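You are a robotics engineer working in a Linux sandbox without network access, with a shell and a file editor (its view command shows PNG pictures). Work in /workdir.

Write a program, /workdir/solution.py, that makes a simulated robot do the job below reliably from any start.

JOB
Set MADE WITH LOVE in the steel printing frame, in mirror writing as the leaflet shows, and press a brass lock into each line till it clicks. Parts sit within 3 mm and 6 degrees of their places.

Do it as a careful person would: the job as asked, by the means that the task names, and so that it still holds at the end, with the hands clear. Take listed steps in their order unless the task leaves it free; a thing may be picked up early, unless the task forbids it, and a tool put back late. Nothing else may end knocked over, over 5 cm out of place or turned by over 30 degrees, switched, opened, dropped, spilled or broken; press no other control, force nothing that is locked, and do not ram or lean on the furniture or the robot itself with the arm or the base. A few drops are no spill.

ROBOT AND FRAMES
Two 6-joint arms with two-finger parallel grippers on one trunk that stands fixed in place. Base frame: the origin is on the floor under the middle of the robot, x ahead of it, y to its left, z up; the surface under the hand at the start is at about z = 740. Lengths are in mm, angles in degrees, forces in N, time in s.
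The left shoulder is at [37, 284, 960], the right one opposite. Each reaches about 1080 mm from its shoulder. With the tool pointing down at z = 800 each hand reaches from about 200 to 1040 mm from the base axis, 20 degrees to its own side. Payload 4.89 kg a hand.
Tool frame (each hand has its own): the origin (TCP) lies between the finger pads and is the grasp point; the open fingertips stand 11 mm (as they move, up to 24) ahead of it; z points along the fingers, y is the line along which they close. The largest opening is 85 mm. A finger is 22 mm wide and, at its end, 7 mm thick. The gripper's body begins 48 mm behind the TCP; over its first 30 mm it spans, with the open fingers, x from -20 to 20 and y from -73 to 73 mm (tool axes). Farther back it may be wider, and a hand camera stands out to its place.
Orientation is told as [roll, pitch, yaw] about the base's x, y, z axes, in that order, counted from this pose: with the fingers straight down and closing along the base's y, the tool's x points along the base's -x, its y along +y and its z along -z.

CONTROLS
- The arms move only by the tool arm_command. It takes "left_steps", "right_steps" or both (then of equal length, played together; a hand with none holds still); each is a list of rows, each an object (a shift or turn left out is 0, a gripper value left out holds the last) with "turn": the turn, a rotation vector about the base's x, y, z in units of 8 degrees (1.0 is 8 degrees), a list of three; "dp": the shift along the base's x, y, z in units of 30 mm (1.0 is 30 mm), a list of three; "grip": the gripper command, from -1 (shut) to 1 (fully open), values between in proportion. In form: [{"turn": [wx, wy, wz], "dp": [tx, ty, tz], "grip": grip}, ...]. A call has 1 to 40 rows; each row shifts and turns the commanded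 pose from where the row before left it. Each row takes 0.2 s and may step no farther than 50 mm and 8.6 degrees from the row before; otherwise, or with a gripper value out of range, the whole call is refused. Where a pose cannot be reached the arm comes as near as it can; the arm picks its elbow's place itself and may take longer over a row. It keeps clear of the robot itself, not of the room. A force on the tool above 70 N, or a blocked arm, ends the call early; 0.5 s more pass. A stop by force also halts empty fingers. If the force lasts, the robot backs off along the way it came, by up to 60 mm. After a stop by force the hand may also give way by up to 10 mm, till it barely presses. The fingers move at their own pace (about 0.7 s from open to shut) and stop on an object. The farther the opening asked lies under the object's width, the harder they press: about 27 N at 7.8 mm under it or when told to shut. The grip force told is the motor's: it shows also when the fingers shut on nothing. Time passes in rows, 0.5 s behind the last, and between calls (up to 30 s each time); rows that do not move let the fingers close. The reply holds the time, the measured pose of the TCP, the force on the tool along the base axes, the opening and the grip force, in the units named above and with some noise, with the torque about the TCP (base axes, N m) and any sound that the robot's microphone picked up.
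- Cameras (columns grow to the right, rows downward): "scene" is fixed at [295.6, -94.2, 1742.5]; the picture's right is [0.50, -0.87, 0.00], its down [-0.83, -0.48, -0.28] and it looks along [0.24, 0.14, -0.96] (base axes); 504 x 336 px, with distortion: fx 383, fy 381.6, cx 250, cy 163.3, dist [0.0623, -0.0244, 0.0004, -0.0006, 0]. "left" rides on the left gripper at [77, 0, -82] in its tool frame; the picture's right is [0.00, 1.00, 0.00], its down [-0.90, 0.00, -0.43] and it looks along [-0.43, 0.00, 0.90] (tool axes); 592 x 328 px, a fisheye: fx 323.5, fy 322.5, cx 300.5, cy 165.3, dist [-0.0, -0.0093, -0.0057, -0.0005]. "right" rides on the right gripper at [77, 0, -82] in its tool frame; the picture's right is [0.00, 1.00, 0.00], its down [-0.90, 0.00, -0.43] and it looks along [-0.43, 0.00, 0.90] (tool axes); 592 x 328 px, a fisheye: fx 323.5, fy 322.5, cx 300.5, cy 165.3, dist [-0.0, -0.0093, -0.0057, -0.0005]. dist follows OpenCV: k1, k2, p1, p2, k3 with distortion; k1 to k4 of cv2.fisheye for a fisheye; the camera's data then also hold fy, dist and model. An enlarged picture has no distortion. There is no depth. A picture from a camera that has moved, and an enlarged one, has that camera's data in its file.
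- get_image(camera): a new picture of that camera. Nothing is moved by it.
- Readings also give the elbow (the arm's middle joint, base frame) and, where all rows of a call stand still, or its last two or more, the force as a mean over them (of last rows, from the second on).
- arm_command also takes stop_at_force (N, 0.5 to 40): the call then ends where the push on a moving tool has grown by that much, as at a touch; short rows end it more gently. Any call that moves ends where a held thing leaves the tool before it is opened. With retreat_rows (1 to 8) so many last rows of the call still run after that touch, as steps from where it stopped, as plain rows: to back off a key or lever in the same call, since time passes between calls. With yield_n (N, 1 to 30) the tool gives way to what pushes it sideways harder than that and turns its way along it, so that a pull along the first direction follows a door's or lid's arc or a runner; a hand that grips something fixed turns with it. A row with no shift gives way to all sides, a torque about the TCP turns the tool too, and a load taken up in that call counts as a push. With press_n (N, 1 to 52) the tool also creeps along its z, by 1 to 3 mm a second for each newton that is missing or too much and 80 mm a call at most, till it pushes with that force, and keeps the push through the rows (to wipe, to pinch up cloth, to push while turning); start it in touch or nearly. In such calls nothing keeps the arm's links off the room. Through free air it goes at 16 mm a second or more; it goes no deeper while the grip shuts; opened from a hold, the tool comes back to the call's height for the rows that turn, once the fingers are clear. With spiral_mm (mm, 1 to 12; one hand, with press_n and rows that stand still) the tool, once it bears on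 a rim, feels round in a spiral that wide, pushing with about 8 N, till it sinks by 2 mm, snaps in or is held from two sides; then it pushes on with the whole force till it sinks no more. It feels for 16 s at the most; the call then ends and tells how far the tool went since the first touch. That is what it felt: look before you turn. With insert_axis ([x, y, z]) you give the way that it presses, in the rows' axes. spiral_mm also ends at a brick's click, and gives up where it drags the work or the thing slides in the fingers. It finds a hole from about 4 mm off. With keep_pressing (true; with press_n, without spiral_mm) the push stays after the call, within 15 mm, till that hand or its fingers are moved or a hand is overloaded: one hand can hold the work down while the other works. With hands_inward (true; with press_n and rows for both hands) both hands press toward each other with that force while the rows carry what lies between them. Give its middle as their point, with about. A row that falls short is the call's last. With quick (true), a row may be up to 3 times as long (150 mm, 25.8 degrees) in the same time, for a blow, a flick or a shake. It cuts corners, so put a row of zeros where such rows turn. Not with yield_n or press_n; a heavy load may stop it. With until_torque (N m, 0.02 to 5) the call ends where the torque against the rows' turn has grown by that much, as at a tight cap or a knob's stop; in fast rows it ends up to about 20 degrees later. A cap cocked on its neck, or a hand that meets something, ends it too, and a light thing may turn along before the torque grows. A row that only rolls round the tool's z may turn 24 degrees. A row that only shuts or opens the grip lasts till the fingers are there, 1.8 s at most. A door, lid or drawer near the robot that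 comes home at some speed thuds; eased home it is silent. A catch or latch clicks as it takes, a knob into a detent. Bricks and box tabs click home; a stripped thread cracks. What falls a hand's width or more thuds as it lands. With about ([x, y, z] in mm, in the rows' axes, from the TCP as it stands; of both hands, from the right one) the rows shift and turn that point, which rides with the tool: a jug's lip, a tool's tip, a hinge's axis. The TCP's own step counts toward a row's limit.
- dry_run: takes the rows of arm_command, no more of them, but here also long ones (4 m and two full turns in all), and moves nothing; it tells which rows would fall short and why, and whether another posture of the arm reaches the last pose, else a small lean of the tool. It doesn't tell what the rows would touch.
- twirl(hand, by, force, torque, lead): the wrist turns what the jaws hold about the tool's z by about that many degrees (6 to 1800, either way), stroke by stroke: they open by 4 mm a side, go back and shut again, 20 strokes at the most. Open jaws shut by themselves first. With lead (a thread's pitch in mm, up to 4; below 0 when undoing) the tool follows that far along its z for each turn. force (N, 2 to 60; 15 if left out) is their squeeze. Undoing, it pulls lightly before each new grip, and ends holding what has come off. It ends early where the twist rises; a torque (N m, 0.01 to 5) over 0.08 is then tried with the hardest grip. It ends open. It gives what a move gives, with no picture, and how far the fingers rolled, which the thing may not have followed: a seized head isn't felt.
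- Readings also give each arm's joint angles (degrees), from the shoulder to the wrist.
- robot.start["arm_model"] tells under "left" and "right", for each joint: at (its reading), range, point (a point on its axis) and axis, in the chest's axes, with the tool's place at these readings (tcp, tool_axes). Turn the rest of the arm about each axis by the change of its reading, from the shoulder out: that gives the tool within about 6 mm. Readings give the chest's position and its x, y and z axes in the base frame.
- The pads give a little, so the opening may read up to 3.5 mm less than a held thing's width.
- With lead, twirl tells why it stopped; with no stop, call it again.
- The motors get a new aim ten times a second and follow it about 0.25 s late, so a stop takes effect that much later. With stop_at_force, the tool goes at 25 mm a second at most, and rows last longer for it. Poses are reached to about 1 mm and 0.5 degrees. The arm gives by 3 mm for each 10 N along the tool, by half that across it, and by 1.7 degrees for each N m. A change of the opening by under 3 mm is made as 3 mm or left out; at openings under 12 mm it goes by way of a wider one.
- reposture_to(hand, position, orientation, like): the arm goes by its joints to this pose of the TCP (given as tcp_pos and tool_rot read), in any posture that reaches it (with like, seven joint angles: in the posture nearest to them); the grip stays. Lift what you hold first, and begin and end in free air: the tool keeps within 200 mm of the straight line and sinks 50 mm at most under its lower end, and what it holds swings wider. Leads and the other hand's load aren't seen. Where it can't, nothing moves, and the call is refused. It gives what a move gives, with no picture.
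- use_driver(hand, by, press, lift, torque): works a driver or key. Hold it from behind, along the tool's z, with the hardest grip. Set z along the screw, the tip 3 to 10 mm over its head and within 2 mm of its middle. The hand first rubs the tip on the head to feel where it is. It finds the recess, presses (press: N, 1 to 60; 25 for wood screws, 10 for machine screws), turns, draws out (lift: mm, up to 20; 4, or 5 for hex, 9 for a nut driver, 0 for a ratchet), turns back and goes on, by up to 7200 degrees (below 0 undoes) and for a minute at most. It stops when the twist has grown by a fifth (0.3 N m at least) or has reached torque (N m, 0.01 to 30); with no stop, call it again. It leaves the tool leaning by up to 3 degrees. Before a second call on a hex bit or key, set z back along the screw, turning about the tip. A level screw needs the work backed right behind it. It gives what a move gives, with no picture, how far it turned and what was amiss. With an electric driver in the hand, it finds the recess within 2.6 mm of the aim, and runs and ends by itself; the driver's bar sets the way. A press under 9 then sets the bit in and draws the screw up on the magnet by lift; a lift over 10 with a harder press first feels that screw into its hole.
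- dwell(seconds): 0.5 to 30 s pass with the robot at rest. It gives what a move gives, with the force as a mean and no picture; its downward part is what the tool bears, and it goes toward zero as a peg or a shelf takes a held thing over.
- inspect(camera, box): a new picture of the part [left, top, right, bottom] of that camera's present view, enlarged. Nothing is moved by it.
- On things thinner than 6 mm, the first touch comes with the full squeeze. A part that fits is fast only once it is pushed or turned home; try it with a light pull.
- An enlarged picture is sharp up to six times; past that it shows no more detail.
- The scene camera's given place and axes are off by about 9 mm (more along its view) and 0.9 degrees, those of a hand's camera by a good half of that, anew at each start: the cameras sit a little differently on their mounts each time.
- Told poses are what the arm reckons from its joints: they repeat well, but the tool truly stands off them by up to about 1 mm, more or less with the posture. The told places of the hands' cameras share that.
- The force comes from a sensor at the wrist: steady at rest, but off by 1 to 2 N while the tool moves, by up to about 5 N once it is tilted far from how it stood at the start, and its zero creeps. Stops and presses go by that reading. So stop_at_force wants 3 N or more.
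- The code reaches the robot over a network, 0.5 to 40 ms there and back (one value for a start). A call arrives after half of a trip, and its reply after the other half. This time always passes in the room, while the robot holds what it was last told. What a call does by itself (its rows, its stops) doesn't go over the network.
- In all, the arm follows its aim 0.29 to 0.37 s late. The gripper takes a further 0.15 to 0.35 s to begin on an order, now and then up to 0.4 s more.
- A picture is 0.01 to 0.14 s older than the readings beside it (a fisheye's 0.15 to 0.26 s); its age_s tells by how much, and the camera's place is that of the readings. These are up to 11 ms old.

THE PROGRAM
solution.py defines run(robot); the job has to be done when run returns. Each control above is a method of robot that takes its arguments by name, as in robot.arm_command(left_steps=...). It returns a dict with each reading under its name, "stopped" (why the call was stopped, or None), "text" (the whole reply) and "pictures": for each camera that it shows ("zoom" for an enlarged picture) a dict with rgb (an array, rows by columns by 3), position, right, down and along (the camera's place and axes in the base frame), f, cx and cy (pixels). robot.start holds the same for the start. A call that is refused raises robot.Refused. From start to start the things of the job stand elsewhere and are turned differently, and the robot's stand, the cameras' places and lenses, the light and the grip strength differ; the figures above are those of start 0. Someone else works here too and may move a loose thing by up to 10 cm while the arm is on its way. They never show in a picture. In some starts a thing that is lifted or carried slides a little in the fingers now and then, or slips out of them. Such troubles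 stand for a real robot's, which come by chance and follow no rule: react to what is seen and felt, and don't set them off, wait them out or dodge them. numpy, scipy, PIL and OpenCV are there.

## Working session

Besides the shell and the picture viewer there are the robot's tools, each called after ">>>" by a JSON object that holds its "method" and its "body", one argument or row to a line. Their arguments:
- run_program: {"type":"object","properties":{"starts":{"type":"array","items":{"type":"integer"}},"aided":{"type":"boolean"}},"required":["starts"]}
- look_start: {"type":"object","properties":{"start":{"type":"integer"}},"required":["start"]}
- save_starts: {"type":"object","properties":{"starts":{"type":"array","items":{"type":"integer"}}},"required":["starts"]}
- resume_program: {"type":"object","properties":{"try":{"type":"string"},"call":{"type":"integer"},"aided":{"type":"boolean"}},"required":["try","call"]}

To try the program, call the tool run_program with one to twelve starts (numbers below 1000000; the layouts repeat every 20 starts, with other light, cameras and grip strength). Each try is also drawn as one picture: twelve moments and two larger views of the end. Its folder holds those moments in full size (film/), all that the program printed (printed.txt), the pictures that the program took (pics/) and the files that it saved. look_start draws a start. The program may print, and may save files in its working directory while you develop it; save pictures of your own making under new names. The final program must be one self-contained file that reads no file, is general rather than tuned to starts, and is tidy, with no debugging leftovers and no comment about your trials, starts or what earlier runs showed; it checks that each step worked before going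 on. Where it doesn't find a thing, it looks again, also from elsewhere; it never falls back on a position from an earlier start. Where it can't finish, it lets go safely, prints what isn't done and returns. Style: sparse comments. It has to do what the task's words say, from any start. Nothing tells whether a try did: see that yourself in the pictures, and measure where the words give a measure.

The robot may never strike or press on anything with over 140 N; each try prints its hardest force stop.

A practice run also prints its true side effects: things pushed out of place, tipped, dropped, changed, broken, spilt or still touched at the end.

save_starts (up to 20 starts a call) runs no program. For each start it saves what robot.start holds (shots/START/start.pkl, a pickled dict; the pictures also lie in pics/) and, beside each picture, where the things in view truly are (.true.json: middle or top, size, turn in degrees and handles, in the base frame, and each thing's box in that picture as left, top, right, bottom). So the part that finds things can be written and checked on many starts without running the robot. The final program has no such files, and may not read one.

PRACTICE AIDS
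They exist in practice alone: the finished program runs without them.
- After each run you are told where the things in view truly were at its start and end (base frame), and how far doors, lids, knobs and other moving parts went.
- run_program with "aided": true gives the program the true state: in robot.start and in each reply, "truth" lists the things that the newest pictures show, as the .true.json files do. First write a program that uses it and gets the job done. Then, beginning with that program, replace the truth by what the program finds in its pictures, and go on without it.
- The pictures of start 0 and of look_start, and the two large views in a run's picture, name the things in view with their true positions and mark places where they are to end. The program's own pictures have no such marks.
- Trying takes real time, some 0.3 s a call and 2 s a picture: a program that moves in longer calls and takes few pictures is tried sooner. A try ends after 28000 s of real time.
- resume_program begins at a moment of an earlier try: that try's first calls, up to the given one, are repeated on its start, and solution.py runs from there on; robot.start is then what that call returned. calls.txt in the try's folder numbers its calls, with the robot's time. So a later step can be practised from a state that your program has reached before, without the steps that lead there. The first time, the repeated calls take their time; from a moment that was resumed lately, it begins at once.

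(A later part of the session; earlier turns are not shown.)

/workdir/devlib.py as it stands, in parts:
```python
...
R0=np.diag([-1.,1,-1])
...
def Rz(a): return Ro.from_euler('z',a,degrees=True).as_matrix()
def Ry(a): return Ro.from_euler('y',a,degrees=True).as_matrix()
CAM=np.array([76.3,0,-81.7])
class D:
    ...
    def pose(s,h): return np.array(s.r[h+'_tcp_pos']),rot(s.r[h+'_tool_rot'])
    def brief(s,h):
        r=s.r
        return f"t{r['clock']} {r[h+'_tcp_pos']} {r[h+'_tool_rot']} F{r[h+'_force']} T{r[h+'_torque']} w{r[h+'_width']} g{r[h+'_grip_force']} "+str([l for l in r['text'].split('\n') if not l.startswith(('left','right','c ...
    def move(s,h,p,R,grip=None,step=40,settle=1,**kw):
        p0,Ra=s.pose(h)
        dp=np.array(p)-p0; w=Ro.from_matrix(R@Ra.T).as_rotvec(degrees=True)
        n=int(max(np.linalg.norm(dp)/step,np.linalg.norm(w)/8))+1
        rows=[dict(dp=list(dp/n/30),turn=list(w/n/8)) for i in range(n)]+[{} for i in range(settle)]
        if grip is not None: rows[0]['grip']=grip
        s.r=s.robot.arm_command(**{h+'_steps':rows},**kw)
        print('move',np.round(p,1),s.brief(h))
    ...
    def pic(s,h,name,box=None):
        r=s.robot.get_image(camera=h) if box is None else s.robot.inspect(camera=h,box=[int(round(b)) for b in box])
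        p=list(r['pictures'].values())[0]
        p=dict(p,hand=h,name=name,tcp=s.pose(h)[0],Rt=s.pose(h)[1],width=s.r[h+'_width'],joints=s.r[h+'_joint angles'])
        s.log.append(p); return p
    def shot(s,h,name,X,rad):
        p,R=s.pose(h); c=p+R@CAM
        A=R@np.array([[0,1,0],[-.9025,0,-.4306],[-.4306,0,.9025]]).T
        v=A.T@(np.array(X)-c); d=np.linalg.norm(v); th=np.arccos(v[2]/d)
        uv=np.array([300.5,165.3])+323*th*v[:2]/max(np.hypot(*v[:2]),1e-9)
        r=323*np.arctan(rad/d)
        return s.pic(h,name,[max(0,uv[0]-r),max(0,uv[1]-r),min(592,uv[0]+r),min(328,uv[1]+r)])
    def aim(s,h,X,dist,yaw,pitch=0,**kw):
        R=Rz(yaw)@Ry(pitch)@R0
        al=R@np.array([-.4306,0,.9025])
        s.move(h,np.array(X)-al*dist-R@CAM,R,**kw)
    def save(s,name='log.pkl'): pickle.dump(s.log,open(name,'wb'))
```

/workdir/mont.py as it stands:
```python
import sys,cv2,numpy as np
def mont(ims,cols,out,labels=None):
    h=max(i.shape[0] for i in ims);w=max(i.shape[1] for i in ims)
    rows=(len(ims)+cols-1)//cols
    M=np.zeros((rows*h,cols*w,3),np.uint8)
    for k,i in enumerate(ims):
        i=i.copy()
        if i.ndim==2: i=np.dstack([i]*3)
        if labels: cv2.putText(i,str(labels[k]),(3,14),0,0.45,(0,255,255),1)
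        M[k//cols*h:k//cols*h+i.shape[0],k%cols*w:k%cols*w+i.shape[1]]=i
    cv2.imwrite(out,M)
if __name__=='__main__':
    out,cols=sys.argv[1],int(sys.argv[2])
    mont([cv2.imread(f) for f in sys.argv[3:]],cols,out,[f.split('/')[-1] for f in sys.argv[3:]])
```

```bash
cd /workdir; sed 's/\["stopped.*/STOP/; s/T\[[^]]*\]//' runs/005_start4/printed.txt | head -62 | cut -c1-130; python3 -c "
import pickle,cv2
from mont import mont
L=pickle.load(open('runs/005_start4/log.pkl','rb'))
S=[p for p in L if p['name'].split()[-1] in('hover','low','after','touch','pressed')]
mont([cv2.resize(p['rgb'][...,::-1],None,fx=.5,fy=.5,interpolation=cv2.INTER_AREA) for p in S],5,'view/a.png',[p['name'] for p in S])
"
```

```text
===== letter m block
move [ 672.1 -128.   823.7] t2.1 [672.0, -127.9, 823.9] [-0.1, 24.7, 0.1] F[0.4, -0.5, -0.9]  w85.3 g0.2 []
move [ 635.8 -128.   831.7] t3.8 [636.2, -128.7, 831.6] [0.1, -4.7, -0.1] F[0.7, 0.2, 0.0]  w85.3 g0.2 []
move [ 639.  -128.   812.8] t5.3 [638.7, -127.5, 813.4] [0.3, 0.1, 17.0] F[-0.1, 0.2, 0.1]  w39.7 g0.0 []
move [ 639.  -128.   782.8] t7.0 [639.2, -127.8, 782.2] [-0.2, 0.1, 17.0] F[0.6, -0.4, 0.2]  w39.7 g0.1 []
move [ 639.  -128.   782.8] t8.1 [639.3, -127.8, 782.3] [-0.2, 0.1, 17.0] F[0.8, -0.1, 0.4]  w39.7 g0.0 []
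move [ 639.  -128.   782.8] t9.1 [639.2, -128.1, 783.3] [0.3, -0.4, 17.0] F[0.1, -0.2, -0.4]  w39.7 g0.0 []
move [ 639.  -128.   782.8] t10.2 [638.8, -128.2, 782.7] [-0.3, 0.0, 17.0] F[-0.1, -0.1, 0.2]  w39.7 g0.0 []
grip 0 t11.6 [638.8, -128.1, 782.7] [-0.2, 0.0, 17.0] F[0.0, -0.4, 0.2]  w24.0 g24.0 []
move [ 639.  -128.   852.8] t12.9 [638.7, -128.2, 852.8] [0.3, 0.1, 17.0] F[0.0, 0.0, -0.5]  w24.0 g23.3 []
move [638.4  27.1 850.8] t16.6 [638.5, 27.0, 851.7] [0.0, 0.3, -89.8] F[-0.2, -0.4, -0.1]  w24.0 g24.0 []
move [638.4  27.1 806.8] t17.8 [638.9, 27.1, 806.2] [-0.1, -0.4, -89.7] F[0.2, 0.2, 0.9]  w24.0 g24.5 []
move [638.4  27.1 792.8] t18.9 [638.2, 26.9, 792.4] [0.1, 0.3, -89.7] F[-0.3, 0.0, 0.6]  w24.0 g24.2 []
move [638.4  27.1 792.8] t20.0 [638.4, 26.9, 793.5] [-0.1, -0.4, -89.7] F[0.1, 0.0, 0.2]  w24.0 g23.7 []
rel [  0   0 -14] {'stop_at_force': 5} t22.7 [638.4, 27.2, 780.5] [-0.1, -0.3, -89.7] F[-0.7, 0.0, 2.2]  w24.0 g23.7 []
rel [0 0 0] {} t23.8 [638.4, 27.2, 780.5] [-0.1, -0.3, -89.7] F[-0.5, 0.0, 2.5]  w24.0 g23.9 []
rel [0.  0.  0.8] {} t24.6 [638.3, 27.1, 780.5] [-0.1, -0.3, -89.7] F[-0.1, 0.4, 1.2]  w24.0 g23.6 []
rel [ 0. -4.  0.] {'stop_at_force': 3} t26.9 [638.9, 24.4, 780.5] [-0.1, -0.3, -89.7] F[-0.3, 1.7, -0.1]  w24.0 g23.5 []
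rel [0 0 0] {} t27.9 [638.9, 24.4, 780.5] [-0.1, -0.3, -89.7] F[-0.2, 1.9, 0.0]  w24.0 g23.5 []
grip 31 t29.2 [639.3, 23.5, 780.7] [-0.1, -0.3, -89.7] F[0.2, 0.2, 0.4]  w31.3 g0.0 []
rel [ 0  0 60] {} t30.5 [639.0, 23.4, 840.7] [-0.1, -0.2, -89.7] F[0.3, -0.4, 0.0]  w31.3 g0.1 []
move [639.   23.4 900. ] t33.8 [638.6, 23.4, 899.1] [-0.1, -0.1, 0.1] F[-0.1, -0.7, 0.1]  w85.3 g0.0 []
move [ 450 -400  950] t37.0 [449.9, -400.0, 949.3] [0.1, 0.0, 0.1] F[-0.4, 0.6, 0.2]  w85.3 g0.2 []
===== letter a block
move [686.1 206.  823.7] t39.1 [685.9, 205.7, 823.4] [0.1, 25.0, -0.1] F[1.6, 0.1, 0.0]  w85.3 g0.1 []
move [649.8 206.  831.7] t40.8 [649.8, 206.6, 831.9] [-0.1, -4.9, -0.2] F[0.4, 0.5, -0.3]  w85.3 g0.1 []
move [654.  206.2 812.8] t42.1 [653.9, 205.8, 813.4] [-0.1, -0.2, 12.2] F[0.1, -0.1, 0.8]  w39.7 g0.1 []
move [654.  206.2 782.8] t43.8 [653.5, 206.5, 782.4] [-0.1, -0.2, 12.2] F[0.2, 0.2, 0.7]  w39.7 g0.0 []
grip 0 t45.1 [653.6, 206.5, 782.3] [-0.2, 0.2, 12.2] F[0.9, 0.2, 0.6]  w24.0 g23.9 []
move [654.  206.2 852.8] t46.4 [654.4, 206.4, 852.9] [0.4, -0.1, 12.2] F[0.1, 0.6, -0.3]  w24.0 g23.6 []
move [639.   52.4 850.8] t49.2 [639.8, 52.0, 850.5] [-0.2, 0.0, 89.7] F[0.4, 0.9, 0.6]  w24.0 g23.9 []
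move [639.   52.4 806.8] t50.5 [638.2, 52.8, 807.1] [-0.1, -0.1, 90.6] F[-0.1, 0.2, 0.5]  w24.0 g23.5 []
move [639.   52.4 792.8] t51.6 [639.3, 52.3, 792.5] [0.0, -0.1, 90.1] F[0.7, 0.2, 0.1]  w24.0 g23.3 []
move [639.   52.4 792.8] t52.6 [639.3, 52.3, 792.5] [0.0, -0.1, 90.6] F[0.7, 0.4, 0.2]  w24.0 g24.0 []
rel [  0   0 -14] {'stop_at_force': 5} t55.4 [639.4, 52.3, 780.3] [-0.1, 0.0, 90.6] F[-0.2, 0.5, 4.3]  w24.0 g24.2 []
rel [0 0 0] {} t56.4 [639.4, 52.2, 780.3] [-0.1, 0.0, 90.6] F[-0.3, 0.3, 4.4]  w24.0 g23.6 []
rel [0.  0.  0.8] {} t57.3 [639.4, 52.2, 780.3] [-0.1, 0.0, 90.6] F[0.2, -0.1, 3.3]  w24.0 g23.8 []
rel [ 0. -4.  0.] {'stop_at_force': 3} t59.7 [639.2, 49.5, 780.5] [0.0, -0.1, 90.6] F[1.0, 1.0, 0.8]  w24.0 g23.6 STOP
rel [0 0 0] {} t60.8 [639.2, 49.5, 780.4] [-0.1, 0.0, 90.6] F[0.8, 0.9, 2.3]  w24.0 g24.2 []
grip 31 t62.0 [639.3, 49.7, 779.3] [0.2, 0.2, 90.6] F[0.8, 0.5, -0.1]  w31.3 g0.1 []
rel [ 0  0 60] {} t63.3 [639.2, 50.1, 839.7] [0.2, 0.2, 90.6] F[-0.1, -0.4, -0.5]  w31.3 g0.0 []
move [639.2  50.1 900. ] t66.6 [639.1, 49.8, 899.6] [-0.1, 0.1, -0.1] F[0.3, -0.2, -0.4]  w85.3 g0.0 []
move [450 450 950] t69.9 [448.7, 450.0, 950.0] [-0.1, -0.1, -0.1] F[1.2, 0.0, 0.4]  w85.3 g0.1 []
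===== letter d block
move [589.1 245.  823.7] t72.1 [589.9, 245.4, 823.9] [0.3, 24.7, 0.2] F[1.4, 0.4, -0.2]  w85.3 g0.1 []
move [552.8 245.  831.7] t73.8 [552.5, 245.0, 831.8] [0.0, -4.9, 0.1] F[0.4, 0.1, 0.3]  w85.3 g0.1 []
move [555.2 246.8 812.8] t76.5 [555.9, 246.7, 812.7] [0.1, 0.0, -67.3] F[0.2, -0.2, 0.8]  w40.5 g0.2 []
move [555.2 246.8 782.8] t78.1 [555.3, 246.3, 782.5] [-0.1, 0.1, -66.8] F[0.4, 0.3, 0.7]  w40.5 g0.1 []
grip 0 t79.5 [555.3, 246.3, 782.5] [-0.1, 0.1, -66.8] F[0.6, 0.5, 0.5]  w24.0 g24.0 []
move [555.2 246.8 852.8] t80.8 [554.8, 247.2, 853.6] [-0.1, 0.1, -66.8] F[0.7, 0.5, 0.0]  w24.0 g23.9 []
move [638.8  74.4 850.8] t82.6 [638.7, 73.4, 850.4] [0.3, -0.1, -90.0] F[0.6, 0.3, 0.2]  w24.0 g24.3 []
move [638.8  74.4 806.8] t83.9 [639.5, 74.9, 806.3] [-0.3, 0.1, -90.0] F[0.9, 0.2, 0.6]  w24.0 g23.6 []
move [638.8  74.4 792.8] t85.0 [638.6, 74.5, 793.1] [0.2, -0.1, -89.4] F[1.0, 0.6, 1.2]  w24.0 g24.2 []
move [638.8  74.4 792.8] t86.1 [638.7, 74.5, 793.1] [0.2, -0.1, -89.4] F[1.0, 0.5, 1.0]  w24.0 g23.8 []
rel [  0   0 -14] {'stop_at_force': 5} t88.8 [638.9, 74.6, 780.6] [0.2, -0.1, -89.4] F[0.4, 0.4, 3.3]  w24.0 g23.6 []
rel [0 0 0] {} t89.9 [639.0, 74.6, 780.6] [0.2, -0.1, -89.4] F[0.6, 0.4, 2.9]  w24.0 g24.2 []
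rel [0.  0.  0.8] {} t90.7 [639.0, 74.6, 780.6] [0.2, -0.1, -89.4] F[0.5, 0.4, 3.0]  w24.0 g24.1 []
rel [ 0. -4.  0.] {'stop_at_force': 3} t93.2 [638.9, 71.4, 780.5] [0.2, 0.0, -89.5] F[0.5, 1.1, 1.4]  w24.0 g23.3 STOP
rel [0 0 0] {} t94.2 [638.9, 71.5, 780.5] [0.2, 0.0, -89.5] F[0.5, 0.6, 3.5]  w24.0 g24.2 []
grip 31 t95.5 [638.9, 71.8, 779.3] [-0.2, -0.3, -90.0] F[1.6, -0.3, 0.2]  w31.3 g0.0 []
rel [ 0  0 60] {} t96.8 [639.1, 71.8, 839.5] [-0.2, -0.1, -90.0] F[-0.1, -0.2, 0.0]  w31.3 g0.0 []
move [639.1  71.8 900. ] t100.1 [638.7, 71.4, 899.9] [0.2, 0.1, 0.1] F[0.3, 0.4, -0.5]  w84.8 g0.1 []
```

View /workdir/view/a.png

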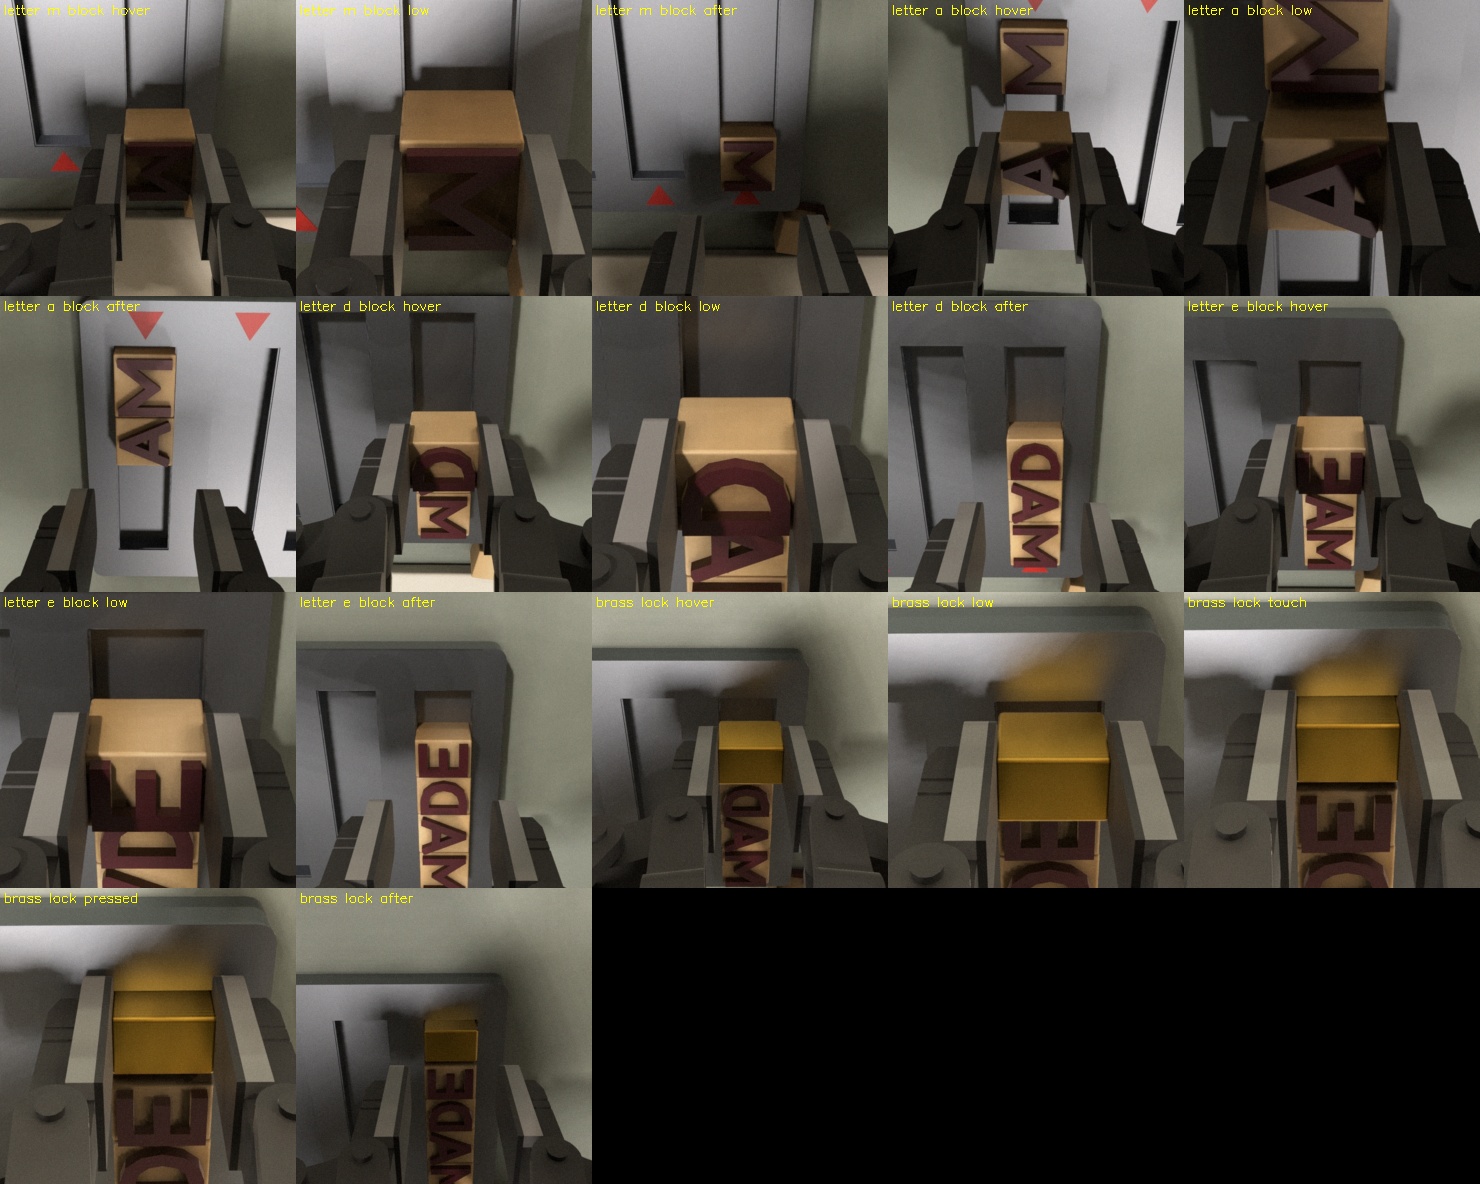

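```bash
cd /workdir
cat > exp.py <<'E'
def both(d,tg):
    rows={}
    n=1
    for h,(p,R) in tg.items():
        p0,Ra=d.pose(h);dp=np.array(p)-p0; w=Ro.from_matrix(R@Ra.T).as_rotvec(degrees=True)
        rows[h]=(dp,w);n=max(n,int(max(np.linalg.norm(dp)/48,np.linalg.norm(w)/8.4))+1)
    d.r=d.robot.arm_command(**{h+'_steps':[dict(dp=list(dp/n/30),turn=list(w/n/8))]*n+[{}] for h,(dp,w) in rows.items()})
    for h in tg: print(h,np.round(tg[h][0]),d.brief(h))
def station(c,X,yaw=0):
    v=Rz(-yaw)@(np.array(X)-c); pitch=25.5-np.degrees(np.arctan2(v[0],-v[2]))
    R=Rz(yaw)@Ry(pitch)@R0
    return np.array(c)-R@CAM,R
def run(robot):
    d=D(robot)
    T={}
    def note(r):
        for t in r.get('truth',[]): T[(t['name'],tuple(t['centre']))]=t
    note(robot.start)
    _pic=d.robot.get_image
    for k,(cl,cr) in enumerate([((660,200,1140),(660,-160,1140)),((500,340,1120),(500,-260,1120))]):
        both(d,{'left':station(cl,(670,cl[1],750)),'right':station(cr,(670,cr[1],750))})
        for h in('left','right'):
            d.pic(h,f'over {k}'); note(d.r)
    F=np.array([t for t in T.values() if 'frame' in t['name']][0]['centre'],float);F[2]=755
    fy=[t for t in T.values() if 'frame' in t['name']][0]['yaw']
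    parts=[t for t in T.values() if 'frame' not in t['name']]
    side=lambda t:'left' if t['centre'][1]>F[1] else 'right'
    for h,o,park in (('left','right',[450,-400,1000]),('right','left',[450,500,1000])):
        mine=[t for t in parts if side(t)==h]
        mid=np.mean([t['centre'] for t in mine],0)
        both(d,{o:(park,R0),h:station(np.array([mid[0]-60,mid[1],1080]),mid+[40,0,0])})
        for t in mine: d.shot(h,'far '+t['name'],t['centre'],45)['truth']=t
        for yaw,pitch,dist in [(0,25,320),(-70,0,230),(0,35,210),(70,0,230)]:
            d.aim(h,F,dist,yaw,pitch)
            d.shot(h,f'cal {yaw} {pitch} {dist}',F,90)
        for t in [t for t in mine if t['tilt'] or t['foot_top_z'][0]<745]+[t for t in mine if not t['tilt']][:2]:
            for yaw,pitch in((0,-5),(0,35)):
                d.aim(h,t['centre'],200,yaw,pitch)
                d.shot(h,'near '+t['name'],t['centre'],40)['truth']=t
        d.move(h,[*d.pose(h)[0][:2],950],R0)
    d.log.append(dict(name='truth',all=list(T.values())))
    d.save()
E
cat devlib.py exp.py > solution.py; sed -i "s/        print('move'.*/        pass/" solution.py
```

```text
(no output)
```

>>> {"method": "run_program", "body": {
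  "starts": [0,7,10,15],
  "aided": true
}}

```text
start 0: the program ran to its end; ended at 69 s after 73 calls; force stops 0; side effects: none; picture: runs/006_start0/film.png
truly, at the start (base frame, mm): steel printing frame middle [541.0, 57.0, 747.0], turned -102.0 degrees; letter m block middle [444.0, -88.0, 758.0], turned 59.0 degrees; letter a block middle [748.0, 338.0, 752.0], turned 81.0 degrees; letter d block middle [612.0, 438.0, 760.0], turned -25.0 degrees; letter e block middle [488.0, 424.0, 760.0], turned 83.0 degrees; letter w block middle [533.0, 182.0, 757.0], turned -139.0 degrees; letter i block middle [717.0, -121.0, 760.0], turned -174.0 degrees; letter t block middle [596.0, 231.0, 760.0], turned -14.0 degrees; letter h block middle [501.0, 327.0, 760.0], turned -1.0 degrees; letter l block middle [719.0, -28.0, 755.0], turned 3.0 degrees; letter o block middle [713.0, 210.0, 760.0], turned -165.0 degrees; letter v block middle [666.0, -261.0, 760.0], turned 60.0 degrees; letter e block middle [573.0, -173.0, 760.0], turned -136.0 degrees; brass lock middle [658.0, 368.0, 757.0], turned 130.0 degrees; brass lock middle [505.0, -48.0, 757.0], turned -86.0 degrees; brass lock middle [645.0, -218.0, 757.0], turned 91.0 degrees
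truly, at the end (base frame, mm): steel printing frame middle [541.0, 57.0, 747.0], turned -102.0 degrees; letter m block middle [444.0, -88.0, 758.0], turned 59.0 degrees; letter a block middle [748.0, 338.0, 752.0], turned 81.0 degrees; letter d block middle [612.0, 438.0, 760.0], turned -25.0 degrees; letter e block middle [488.0, 424.0, 760.0], turned 83.0 degrees; letter w block middle [533.0, 182.0, 757.0], turned -139.0 degrees; letter i block middle [717.0, -121.0, 760.0], turned -174.0 degrees; letter t block middle [596.0, 231.0, 760.0], turned -14.0 degrees; letter h block middle [501.0, 327.0, 760.0], turned -1.0 degrees; letter l block middle [719.0, -28.0, 755.0], turned 3.0 degrees; letter o block middle [713.0, 210.0, 760.0], turned -165.0 degrees; letter v block middle [666.0, -261.0, 760.0], turned 60.0 degrees; letter e block middle [573.0, -173.0, 760.0], turned -136.0 degrees; brass lock middle [658.0, 368.0, 757.0], turned 130.0 degrees; brass lock middle [505.0, -48.0, 757.0], turned -86.0 degrees; brass lock middle [645.0, -218.0, 757.0], turned 91.0 degrees
left [ 696.  200. 1034.] t1.7 [696.4, 200.3, 1033.7] [0.0, 24.1, 0.0] F[-0.6, -0.2, -0.6] T[0.02, -0.01, -0.02] w85.1 g0.1 []
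right [ 696. -160. 1034.] t1.7 [695.7, -160.1, 1034.4] [-0.2, 23.7, 0.0] F[0.5, -0.9, 0.2] T[0.16, 0.06, -0.02] w85.1 g0.0 []
left [ 575.  340. 1037.] t3.4 [575.9, 339.3, 1037.5] [-0.1, 0.9, -0.2] F[0.2, -0.1, -0.2] T[0.03, 0.02, -0.01] w85.1 g0.0 []
right [ 575. -260. 1037.] t3.4 [575.7, -260.5, 1037.1] [0.2, 1.2, 0.1] F[1.1, 0.1, 0.0] T[0.0, 0.15, -0.01] w85.1 g0.2 []
right [ 450 -400 1000] t5.2 [450.0, -400.0, 1000.0] [0.0, 0.0, -0.3] F[0.9, 0.2, 0.4] T[-0.02, 0.12, 0.0] w85.1 g0.0 []
left [610. 315. 988.] t5.2 [609.3, 315.2, 987.9] [0.1, 7.9, 0.0] F[-0.3, 0.7, 0.0] T[-0.11, -0.04, 0.01] w85.1 g0.0 []
left [ 450  500 1000] t39.2 [450.1, 499.6, 999.3] [0.1, -0.1, 0.2] F[0.7, 0.3, 0.1] T[-0.03, 0.08, 0.0] w85.1 g0.0 []
right [ 614. -134.  988.] t39.2 [614.1, -134.1, 988.4] [0.2, 8.1, 0.1] F[0.2, -0.2, 0.3] T[0.05, 0.02, 0.02] w85.1 g0.0 []

start 7: the program ran to its end; ended at 58 s after 65 calls; force stops 0; side effects: none; picture: runs/006_start7/film.png
truly, at the start (base frame, mm): steel printing frame middle [510.0, 65.0, 747.0], turned -18.0 degrees; letter m block middle [690.0, -84.0, 760.0], turned -8.0 degrees; letter a block middle [546.0, 265.0, 760.0], turned -79.0 degrees; letter d block middle [590.0, 299.0, 760.0], turned -110.0 degrees; letter e block middle [648.0, 325.0, 760.0], turned 119.0 degrees; letter w block middle [722.0, 347.0, 760.0], turned -140.0 degrees; letter i block middle [458.0, -63.0, 760.0], turned -89.0 degrees; letter t block middle [556.0, 203.0, 760.0], turned 148.0 degrees; letter h block middle [752.0, 264.0, 755.0], turned 179.0 degrees; letter l block middle [688.0, -164.0, 760.0], turned 147.0 degrees; letter o block middle [719.0, 173.0, 755.0], turned 32.0 degrees; letter v block middle [471.0,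 -164.0, 760.0], turned 141.0 degrees; letter e block middle [625.0, -257.0, 760.0], turned 123.0 degrees; brass lock middle [698.0, 285.0, 757.0], turned 161.0 degrees; brass lock middle [608.0, -147.0, 757.0], turned 111.0 degrees; brass lock middle [452.0, -271.0, 757.0], turned 18.0 degrees
truly, at the end (base frame, mm): steel printing frame middle [510.0, 65.0, 747.0], turned -18.0 degrees; letter m block middle [690.0, -84.0, 760.0], turned -8.0 degrees; letter a block middle [546.0, 265.0, 760.0], turned -79.0 degrees; letter d block middle [590.0, 299.0, 760.0], turned -110.0 degrees; letter e block middle [648.0, 325.0, 760.0], turned 119.0 degrees; letter w block middle [722.0, 347.0, 760.0], turned -140.0 degrees; letter i block middle [458.0, -63.0, 760.0], turned -89.0 degrees; letter t block middle [556.0, 203.0, 760.0], turned 148.0 degrees; letter h block middle [758.0, 264.0, 752.0], turned -1.0 degrees; letter l block middle [688.0, -164.0, 760.0], turned 147.0 degrees; letter o block middle [719.0, 173.0, 755.0], turned 32.0 degrees; letter v block middle [471.0, -164.0, 760.0], turned 141.0 degrees; letter e block middle [625.0, -257.0, 760.0], turned 123.0 degrees; brass lock middle [698.0, 285.0, 757.0], turned 161.0 degrees; brass lock middle [608.0, -147.0, 757.0], turned 111.0 degrees; brass lock middle [452.0, -271.0, 757.0], turned 18.0 degrees
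left [ 696.  200. 1034.] t2.0 [696.2, 200.3, 1035.0] [-0.1, 24.0, -0.1] F[1.5, 0.3, 0.0] T[-0.02, 0.24, -0.02] w85.1 g0.1 []
right [ 696. -160. 1034.] t2.0 [696.6, -159.8, 1034.9] [-0.1, 24.1, 0.1] F[0.2, -1.0, 0.7] T[0.11, 0.02, -0.06] w85.1 g0.1 []
left [ 575.  340. 1037.] t3.6 [575.2, 339.2, 1036.3] [0.1, 0.7, -0.1] F[0.3, -0.7, 0.2] T[0.11, 0.02, 0.01] w85.1 g0.0 []
right [ 575. -260. 1037.] t3.6 [575.1, -259.7, 1036.9] [0.1, 0.6, 0.0] F[0.7, 0.0, 0.3] T[-0.04, 0.11, -0.02] w85.1 g0.1 []
right [ 450 -400 1000] t5.2 [449.5, -400.1, 1000.2] [0.0, 0.2, 0.0] F[0.9, 0.0, 0.2] T[-0.03, 0.14, -0.01] w85.1 g0.1 []
left [658. 270. 988.] t5.2 [657.3, 270.2, 988.7] [0.0, 8.5, 0.2] F[0.4, -0.4, -0.4] T[0.06, 0.06, -0.02] w85.1 g0.0 []
left [ 450  500 1000] t36.5 [450.1, 499.9, 998.8] [-0.5, 0.1, 0.1] F[0.1, -0.7, 0.4] T[0.11, 0.0, 0.0] w85.1 g0.0 []
right [ 574. -164.  988.] t36.5 [574.6, -163.9, 987.7] [0.0, 8.2, -0.3] F[-0.7, -0.4, -0.6] T[0.03, -0.09, -0.02] w85.1 g0.0 []

start 10: the program crashed; ended at 46 s after 56 calls; force stops 0; side effects: none; picture: runs/006_start10/film.png
truly, at the start (base frame, mm): steel printing frame middle [630.0, 125.0, 747.0], turned -90.0 degrees; letter m block middle [786.0, -100.0, 758.0], turned -31.0 degrees; letter a block middle [556.0, 381.0, 760.0], turned -41.0 degrees; letter d block middle [650.0, 383.0, 760.0], turned -65.0 degrees; letter e block middle [551.0, 216.0, 749.0], turned -98.0 degrees; letter w block middle [792.0, 365.0, 756.0], turned -10.0 degrees; letter i block middle [673.0, -26.0, 760.0], turned -59.0 degrees; letter t block middle [661.0, 255.0, 760.0], turned -91.0 degrees; letter h block middle [557.0, 440.0, 760.0], turned 6.0 degrees; letter l block middle [668.0, -121.0, 760.0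], turned 161.0 degrees; letter o block middle [600.0, 223.0, 755.0], turned -152.0 degrees; letter v block middle [715.0, -195.0, 760.0], turned -122.0 degrees; letter e block middle [775.0, 7.0, 760.0], turned -171.0 degrees; brass lock middle [482.0, 391.0, 748.0], turned 111.0 degrees; brass lock middle [710.0, -131.0, 757.0], turned -90.0 degrees; brass lock middle [509.0, -153.0, 757.0], turned 32.0 degrees
truly, at the end (base frame, mm): steel printing frame middle [630.0, 125.0, 747.0], turned -90.0 degrees; letter m block middle [786.0, -100.0, 758.0], turned -31.0 degrees; letter a block middle [556.0, 381.0, 760.0], turned -41.0 degrees; letter d block middle [650.0, 383.0, 760.0], turned -65.0 degrees; letter e block middle [551.0, 216.0, 749.0], turned -98.0 degrees; letter w block middle [792.0, 365.0, 756.0], turned -10.0 degrees; letter i block middle [673.0, -26.0, 760.0], turned -59.0 degrees; letter t block middle [661.0, 255.0, 760.0], turned -91.0 degrees; letter h block middle [557.0, 440.0, 760.0], turned 6.0 degrees; letter l block middle [668.0, -121.0, 760.0], turned 161.0 degrees; letter o block middle [600.0, 223.0, 755.0], turned -152.0 degrees; letter v block middle [715.0, -195.0, 760.0], turned -122.0 degrees; letter e block middle [775.0, 7.0, 760.0], turned -171.0 degrees; brass lock middle [482.0, 391.0, 748.0], turned 111.0 degrees; brass lock middle [710.0, -131.0, 757.0], turned -90.0 degrees; brass lock middle [509.0, -153.0, 757.0], turned 32.0 degrees
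left [ 696.  200. 1034.] t1.7 [696.7, 199.9, 1034.0] [0.1, 24.1, 0.0] F[0.7, -1.4, 1.0] T[0.19, 0.03, -0.15] w85.2 g0.1 []
right [ 696. -160. 1034.] t1.7 [695.7, -160.3, 1033.8] [0.0, 24.2, 0.1] F[1.4, -1.4, -0.3] T[0.18, 0.21, -0.07] w85.2 g0.0 []
left [ 575.  340. 1037.] t3.3 [575.0, 339.9, 1037.1] [0.0, 0.9, -0.1] F[0.2, -0.6, 0.2] T[0.09, 0.01, 0.0] w85.2 g0.1 []
right [ 575. -260. 1037.] t3.3 [575.9, -259.5, 1037.7] [0.0, 0.9, 0.1] F[-0.5, 0.7, 0.1] T[-0.09, -0.07, -0.01] w85.2 g0.0 []
right [ 450 -400 1000] t5.2 [449.5, -400.1, 999.8] [0.1, 0.0, -0.3] F[0.4, 0.9, 0.4] T[-0.12, 0.08, 0.01] w85.2 g0.1 []
left [610. 332. 988.] t5.2 [610.2, 332.2, 988.8] [0.1, 8.2, 0.2] F[0.0, -0.5, 0.4] T[0.08, -0.02, -0.03] w85.2 g0.0 []
left [ 450  500 1000] t45.8 [449.8, 499.9, 999.2] [0.0, 0.1, -0.1] F[-0.5, -0.2, -0.1] T[0.04, -0.09, 0.0] w85.2 g0.0 []
right [ 695. -103.  988.] t45.8 [694.6, -102.3, 988.4] [0.2, 8.1, 0.0] F[-0.3, 0.0, 0.1] T[-0.01, -0.03, 0.02] w85.2 g0.0 []
Traceback (most recent call last):
  File "solution.py", line 78, in run
    for t in mine: d.shot(h,'far '+t['name'],t['centre'],45)['truth']=t
                   ~~~~~~^^^^^^^^^^^^^^^^^^^^^^^^^^^^^^^^^^^
  File "solution.py", line 41, in shot
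    return s.pic(h,name,[max(0,uv[0]-r),max(0,uv[1]-r),min(592,uv[0]+r),min(328,uv[1]+r)])
           ~~~~~^^^^^^^^^^^^^^^^^^^^^^^^^^^^^^^^^^^^^^^^^^^^^^^^^^^^^^^^^^^^^^^^^^^^^^^^^^
  File "solution.py", line 31, in pic
    r=s.robot.get_image(camera=h) if box is None else s.robot.inspect(camera=h,box=[int(round(b)) for b in box])
                                                      ~~~~~~~~~~~~~~~^^^^^^^^^^^^^^^^^^^^^^^^^^^^^^^^^^^^^^^^^^^
Refused: -6 is not a number from 0 to 328

start 15: the program crashed; ended at 5 s after 14 calls; force stops 0; side effects: none; picture: runs/006_start15/film.png
truly, at the start (base frame, mm): steel printing frame middle [574.0, 31.0, 747.0], turned -13.0 degrees; letter m block middle [556.0, -338.0, 760.0], turned -129.0 degrees; letter a block middle [736.0, 210.0, 757.0], turned -131.0 degrees; letter d block middle [751.0, 315.0, 750.0], turned 170.0 degrees; letter e block middle [522.0, 319.0, 760.0], turned -176.0 degrees; letter w block middle [706.0, 138.0, 756.0], turned 115.0 degrees; letter i block middle [677.0, -181.0, 760.0], turned -10.0 degrees; letter t block middle [559.0, 253.0, 760.0], turned 169.0 degrees; letter h block middle [601.0, 268.0, 760.0], turned -117.0 degrees; letter l block middle [454.0, -225.0, 760.0], turned 59.0 degrees; letter o block middle [424.0, 244.0, 753.0], turned 168.0 degrees; letter v block middle [541.0, -107.0, 760.0], turned 9.0 degrees; letter e block middle [501.0, -322.0, 760.0], turned 151.0 degrees; brass lock middle [664.0, 380.0, 757.0], turned 154.0 degrees; brass lock middle [720.0, -101.0, 757.0], turned -34.0 degrees; brass lock middle [713.0, -273.0, 757.0], turned 39.0 degrees
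truly, at the end (base frame, mm): steel printing frame middle [574.0, 31.0, 747.0], turned -13.0 degrees; letter m block middle [556.0, -338.0, 760.0], turned -129.0 degrees; letter a block middle [736.0, 210.0, 757.0], turned -131.0 degrees; letter d block middle [751.0, 315.0, 750.0], turned 170.0 degrees; letter e block middle [522.0, 319.0, 760.0], turned -176.0 degrees; letter w block middle [706.0, 138.0, 756.0], turned 115.0 degrees; letter i block middle [677.0, -181.0, 760.0], turned -10.0 degrees; letter t block middle [559.0, 253.0, 760.0], turned 169.0 degrees; letter h block middle [601.0, 268.0, 760.0], turned -117.0 degrees; letter l block middle [454.0, -225.0, 760.0], turned 59.0 degrees; letter o block middle [424.0, 244.0, 753.0], turned 168.0 degrees; letter v block middle [541.0, -107.0, 760.0], turned 9.0 degrees; letter e block middle [501.0, -322.0, 760.0], turned 151.0 degrees; brass lock middle [664.0, 380.0, 757.0], turned 154.0 degrees; brass lock middle [720.0, -101.0, 757.0], turned -34.0 degrees; brass lock middle [713.0, -273.0, 757.0], turned 39.0 degrees
left [ 696.  200. 1034.] t1.7 [695.6, 199.8, 1034.3] [0.0, 23.8, 0.0] F[0.1, 0.2, -1.8] T[-0.03, 0.14, 0.02] w85.1 g0.1 []
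right [ 696. -160. 1034.] t1.7 [695.7, -160.2, 1034.6] [0.1, 23.8, 0.2] F[0.5, -0.8, 1.0] T[0.08, 0.07, -0.03] w85.1 g0.0 []
left [ 575.  340. 1037.] t3.4 [575.7, 340.1, 1037.2] [0.1, 1.1, -0.1] F[-0.2, -0.2, -0.2] T[0.03, -0.04, 0.0] w85.1 g0.0 []
right [ 575. -260. 1037.] t3.4 [575.7, -260.3, 1036.6] [0.2, 1.1, 0.0] F[0.6, -0.6, -0.4] T[0.09, 0.09, 0.01] w85.1 g0.0 []
right [ 450 -400 1000] t5.1 [450.4, -399.4, 1000.8] [-0.3, 0.1, 0.1] F[0.2, 0.0, -0.2] T[0.03, 0.03, 0.0] w85.1 g0.1 []
left [624. 266. 988.] t5.1 [623.9, 265.3, 987.7] [-0.2, 8.2, -0.1] F[0.1, 0.4, -0.9] T[-0.05, 0.04, 0.0] w85.1 g0.1 []
Traceback (most recent call last):
  File "solution.py", line 78, in run
    for t in mine: d.shot(h,'far '+t['name'],t['centre'],45)['truth']=t
                   ~~~~~~^^^^^^^^^^^^^^^^^^^^^^^^^^^^^^^^^^^
  File "solution.py", line 41, in shot
    return s.pic(h,name,[max(0,uv[0]-r),max(0,uv[1]-r),min(592,uv[0]+r),min(328,uv[1]+r)])
           ~~~~~^^^^^^^^^^^^^^^^^^^^^^^^^^^^^^^^^^^^^^^^^^^^^^^^^^^^^^^^^^^^^^^^^^^^^^^^^^
  File "solution.py", line 31, in pic
    r=s.robot.get_image(camera=h) if box is None else s.robot.inspect(camera=h,box=[int(round(b)) for b in box])
                                                      ~~~~~~~~~~~~~~~^^^^^^^^^^^^^^^^^^^^^^^^^^^^^^^^^^^^^^^^^^^
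Refused: -19 is not a number from 0 to 328
```

```bash
cd /workdir; for s in 0 7 10 15; do stat -c '%y %n' runs/006_start$s/pics/000_left.png runs/006_start$s/film.png; done; python3 -c "
import pickle,cv2
from mont import mont
ims=[];lb=[]
for s in (0,7):
    L=pickle.load(open(f'runs/006_start{s}/log.pkl','rb'))
    ims+=[p['rgb'][...,::-1] for p in L if p['name'][:4]=='over']
mont(ims,2,'view/a.png')
L=pickle.load(open(f'runs/006_start0/log.pkl','rb'))+L
S=[p for p in L if p['name'][:3] in('far','nea')]
mont([cv2.resize(p['rgb'][...,::-1],None,fx=.27,fy=.27,interpolation=cv2.INTER_AREA) for p in S],9,'view/b.png',[p['name'].replace('letter','').replace('block','') for p in S])
"
```

```text
1970-01-01 00:00:00.000000000 +0000 runs/006_start0/pics/000_left.png
1970-01-01 00:00:00.000000000 +0000 runs/006_start0/film.png
1970-01-01 00:00:00.000000000 +0000 runs/006_start7/pics/000_left.png
1970-01-01 00:00:00.000000000 +0000 runs/006_start7/film.png
1970-01-01 00:00:00.000000000 +0000 runs/006_start10/pics/000_left.png
1970-01-01 00:00:00.000000000 +0000 runs/006_start10/film.png
1970-01-01 00:00:00.000000000 +0000 runs/006_start15/pics/000_left.png
1970-01-01 00:00:00.000000000 +0000 runs/006_start15/film.png
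```

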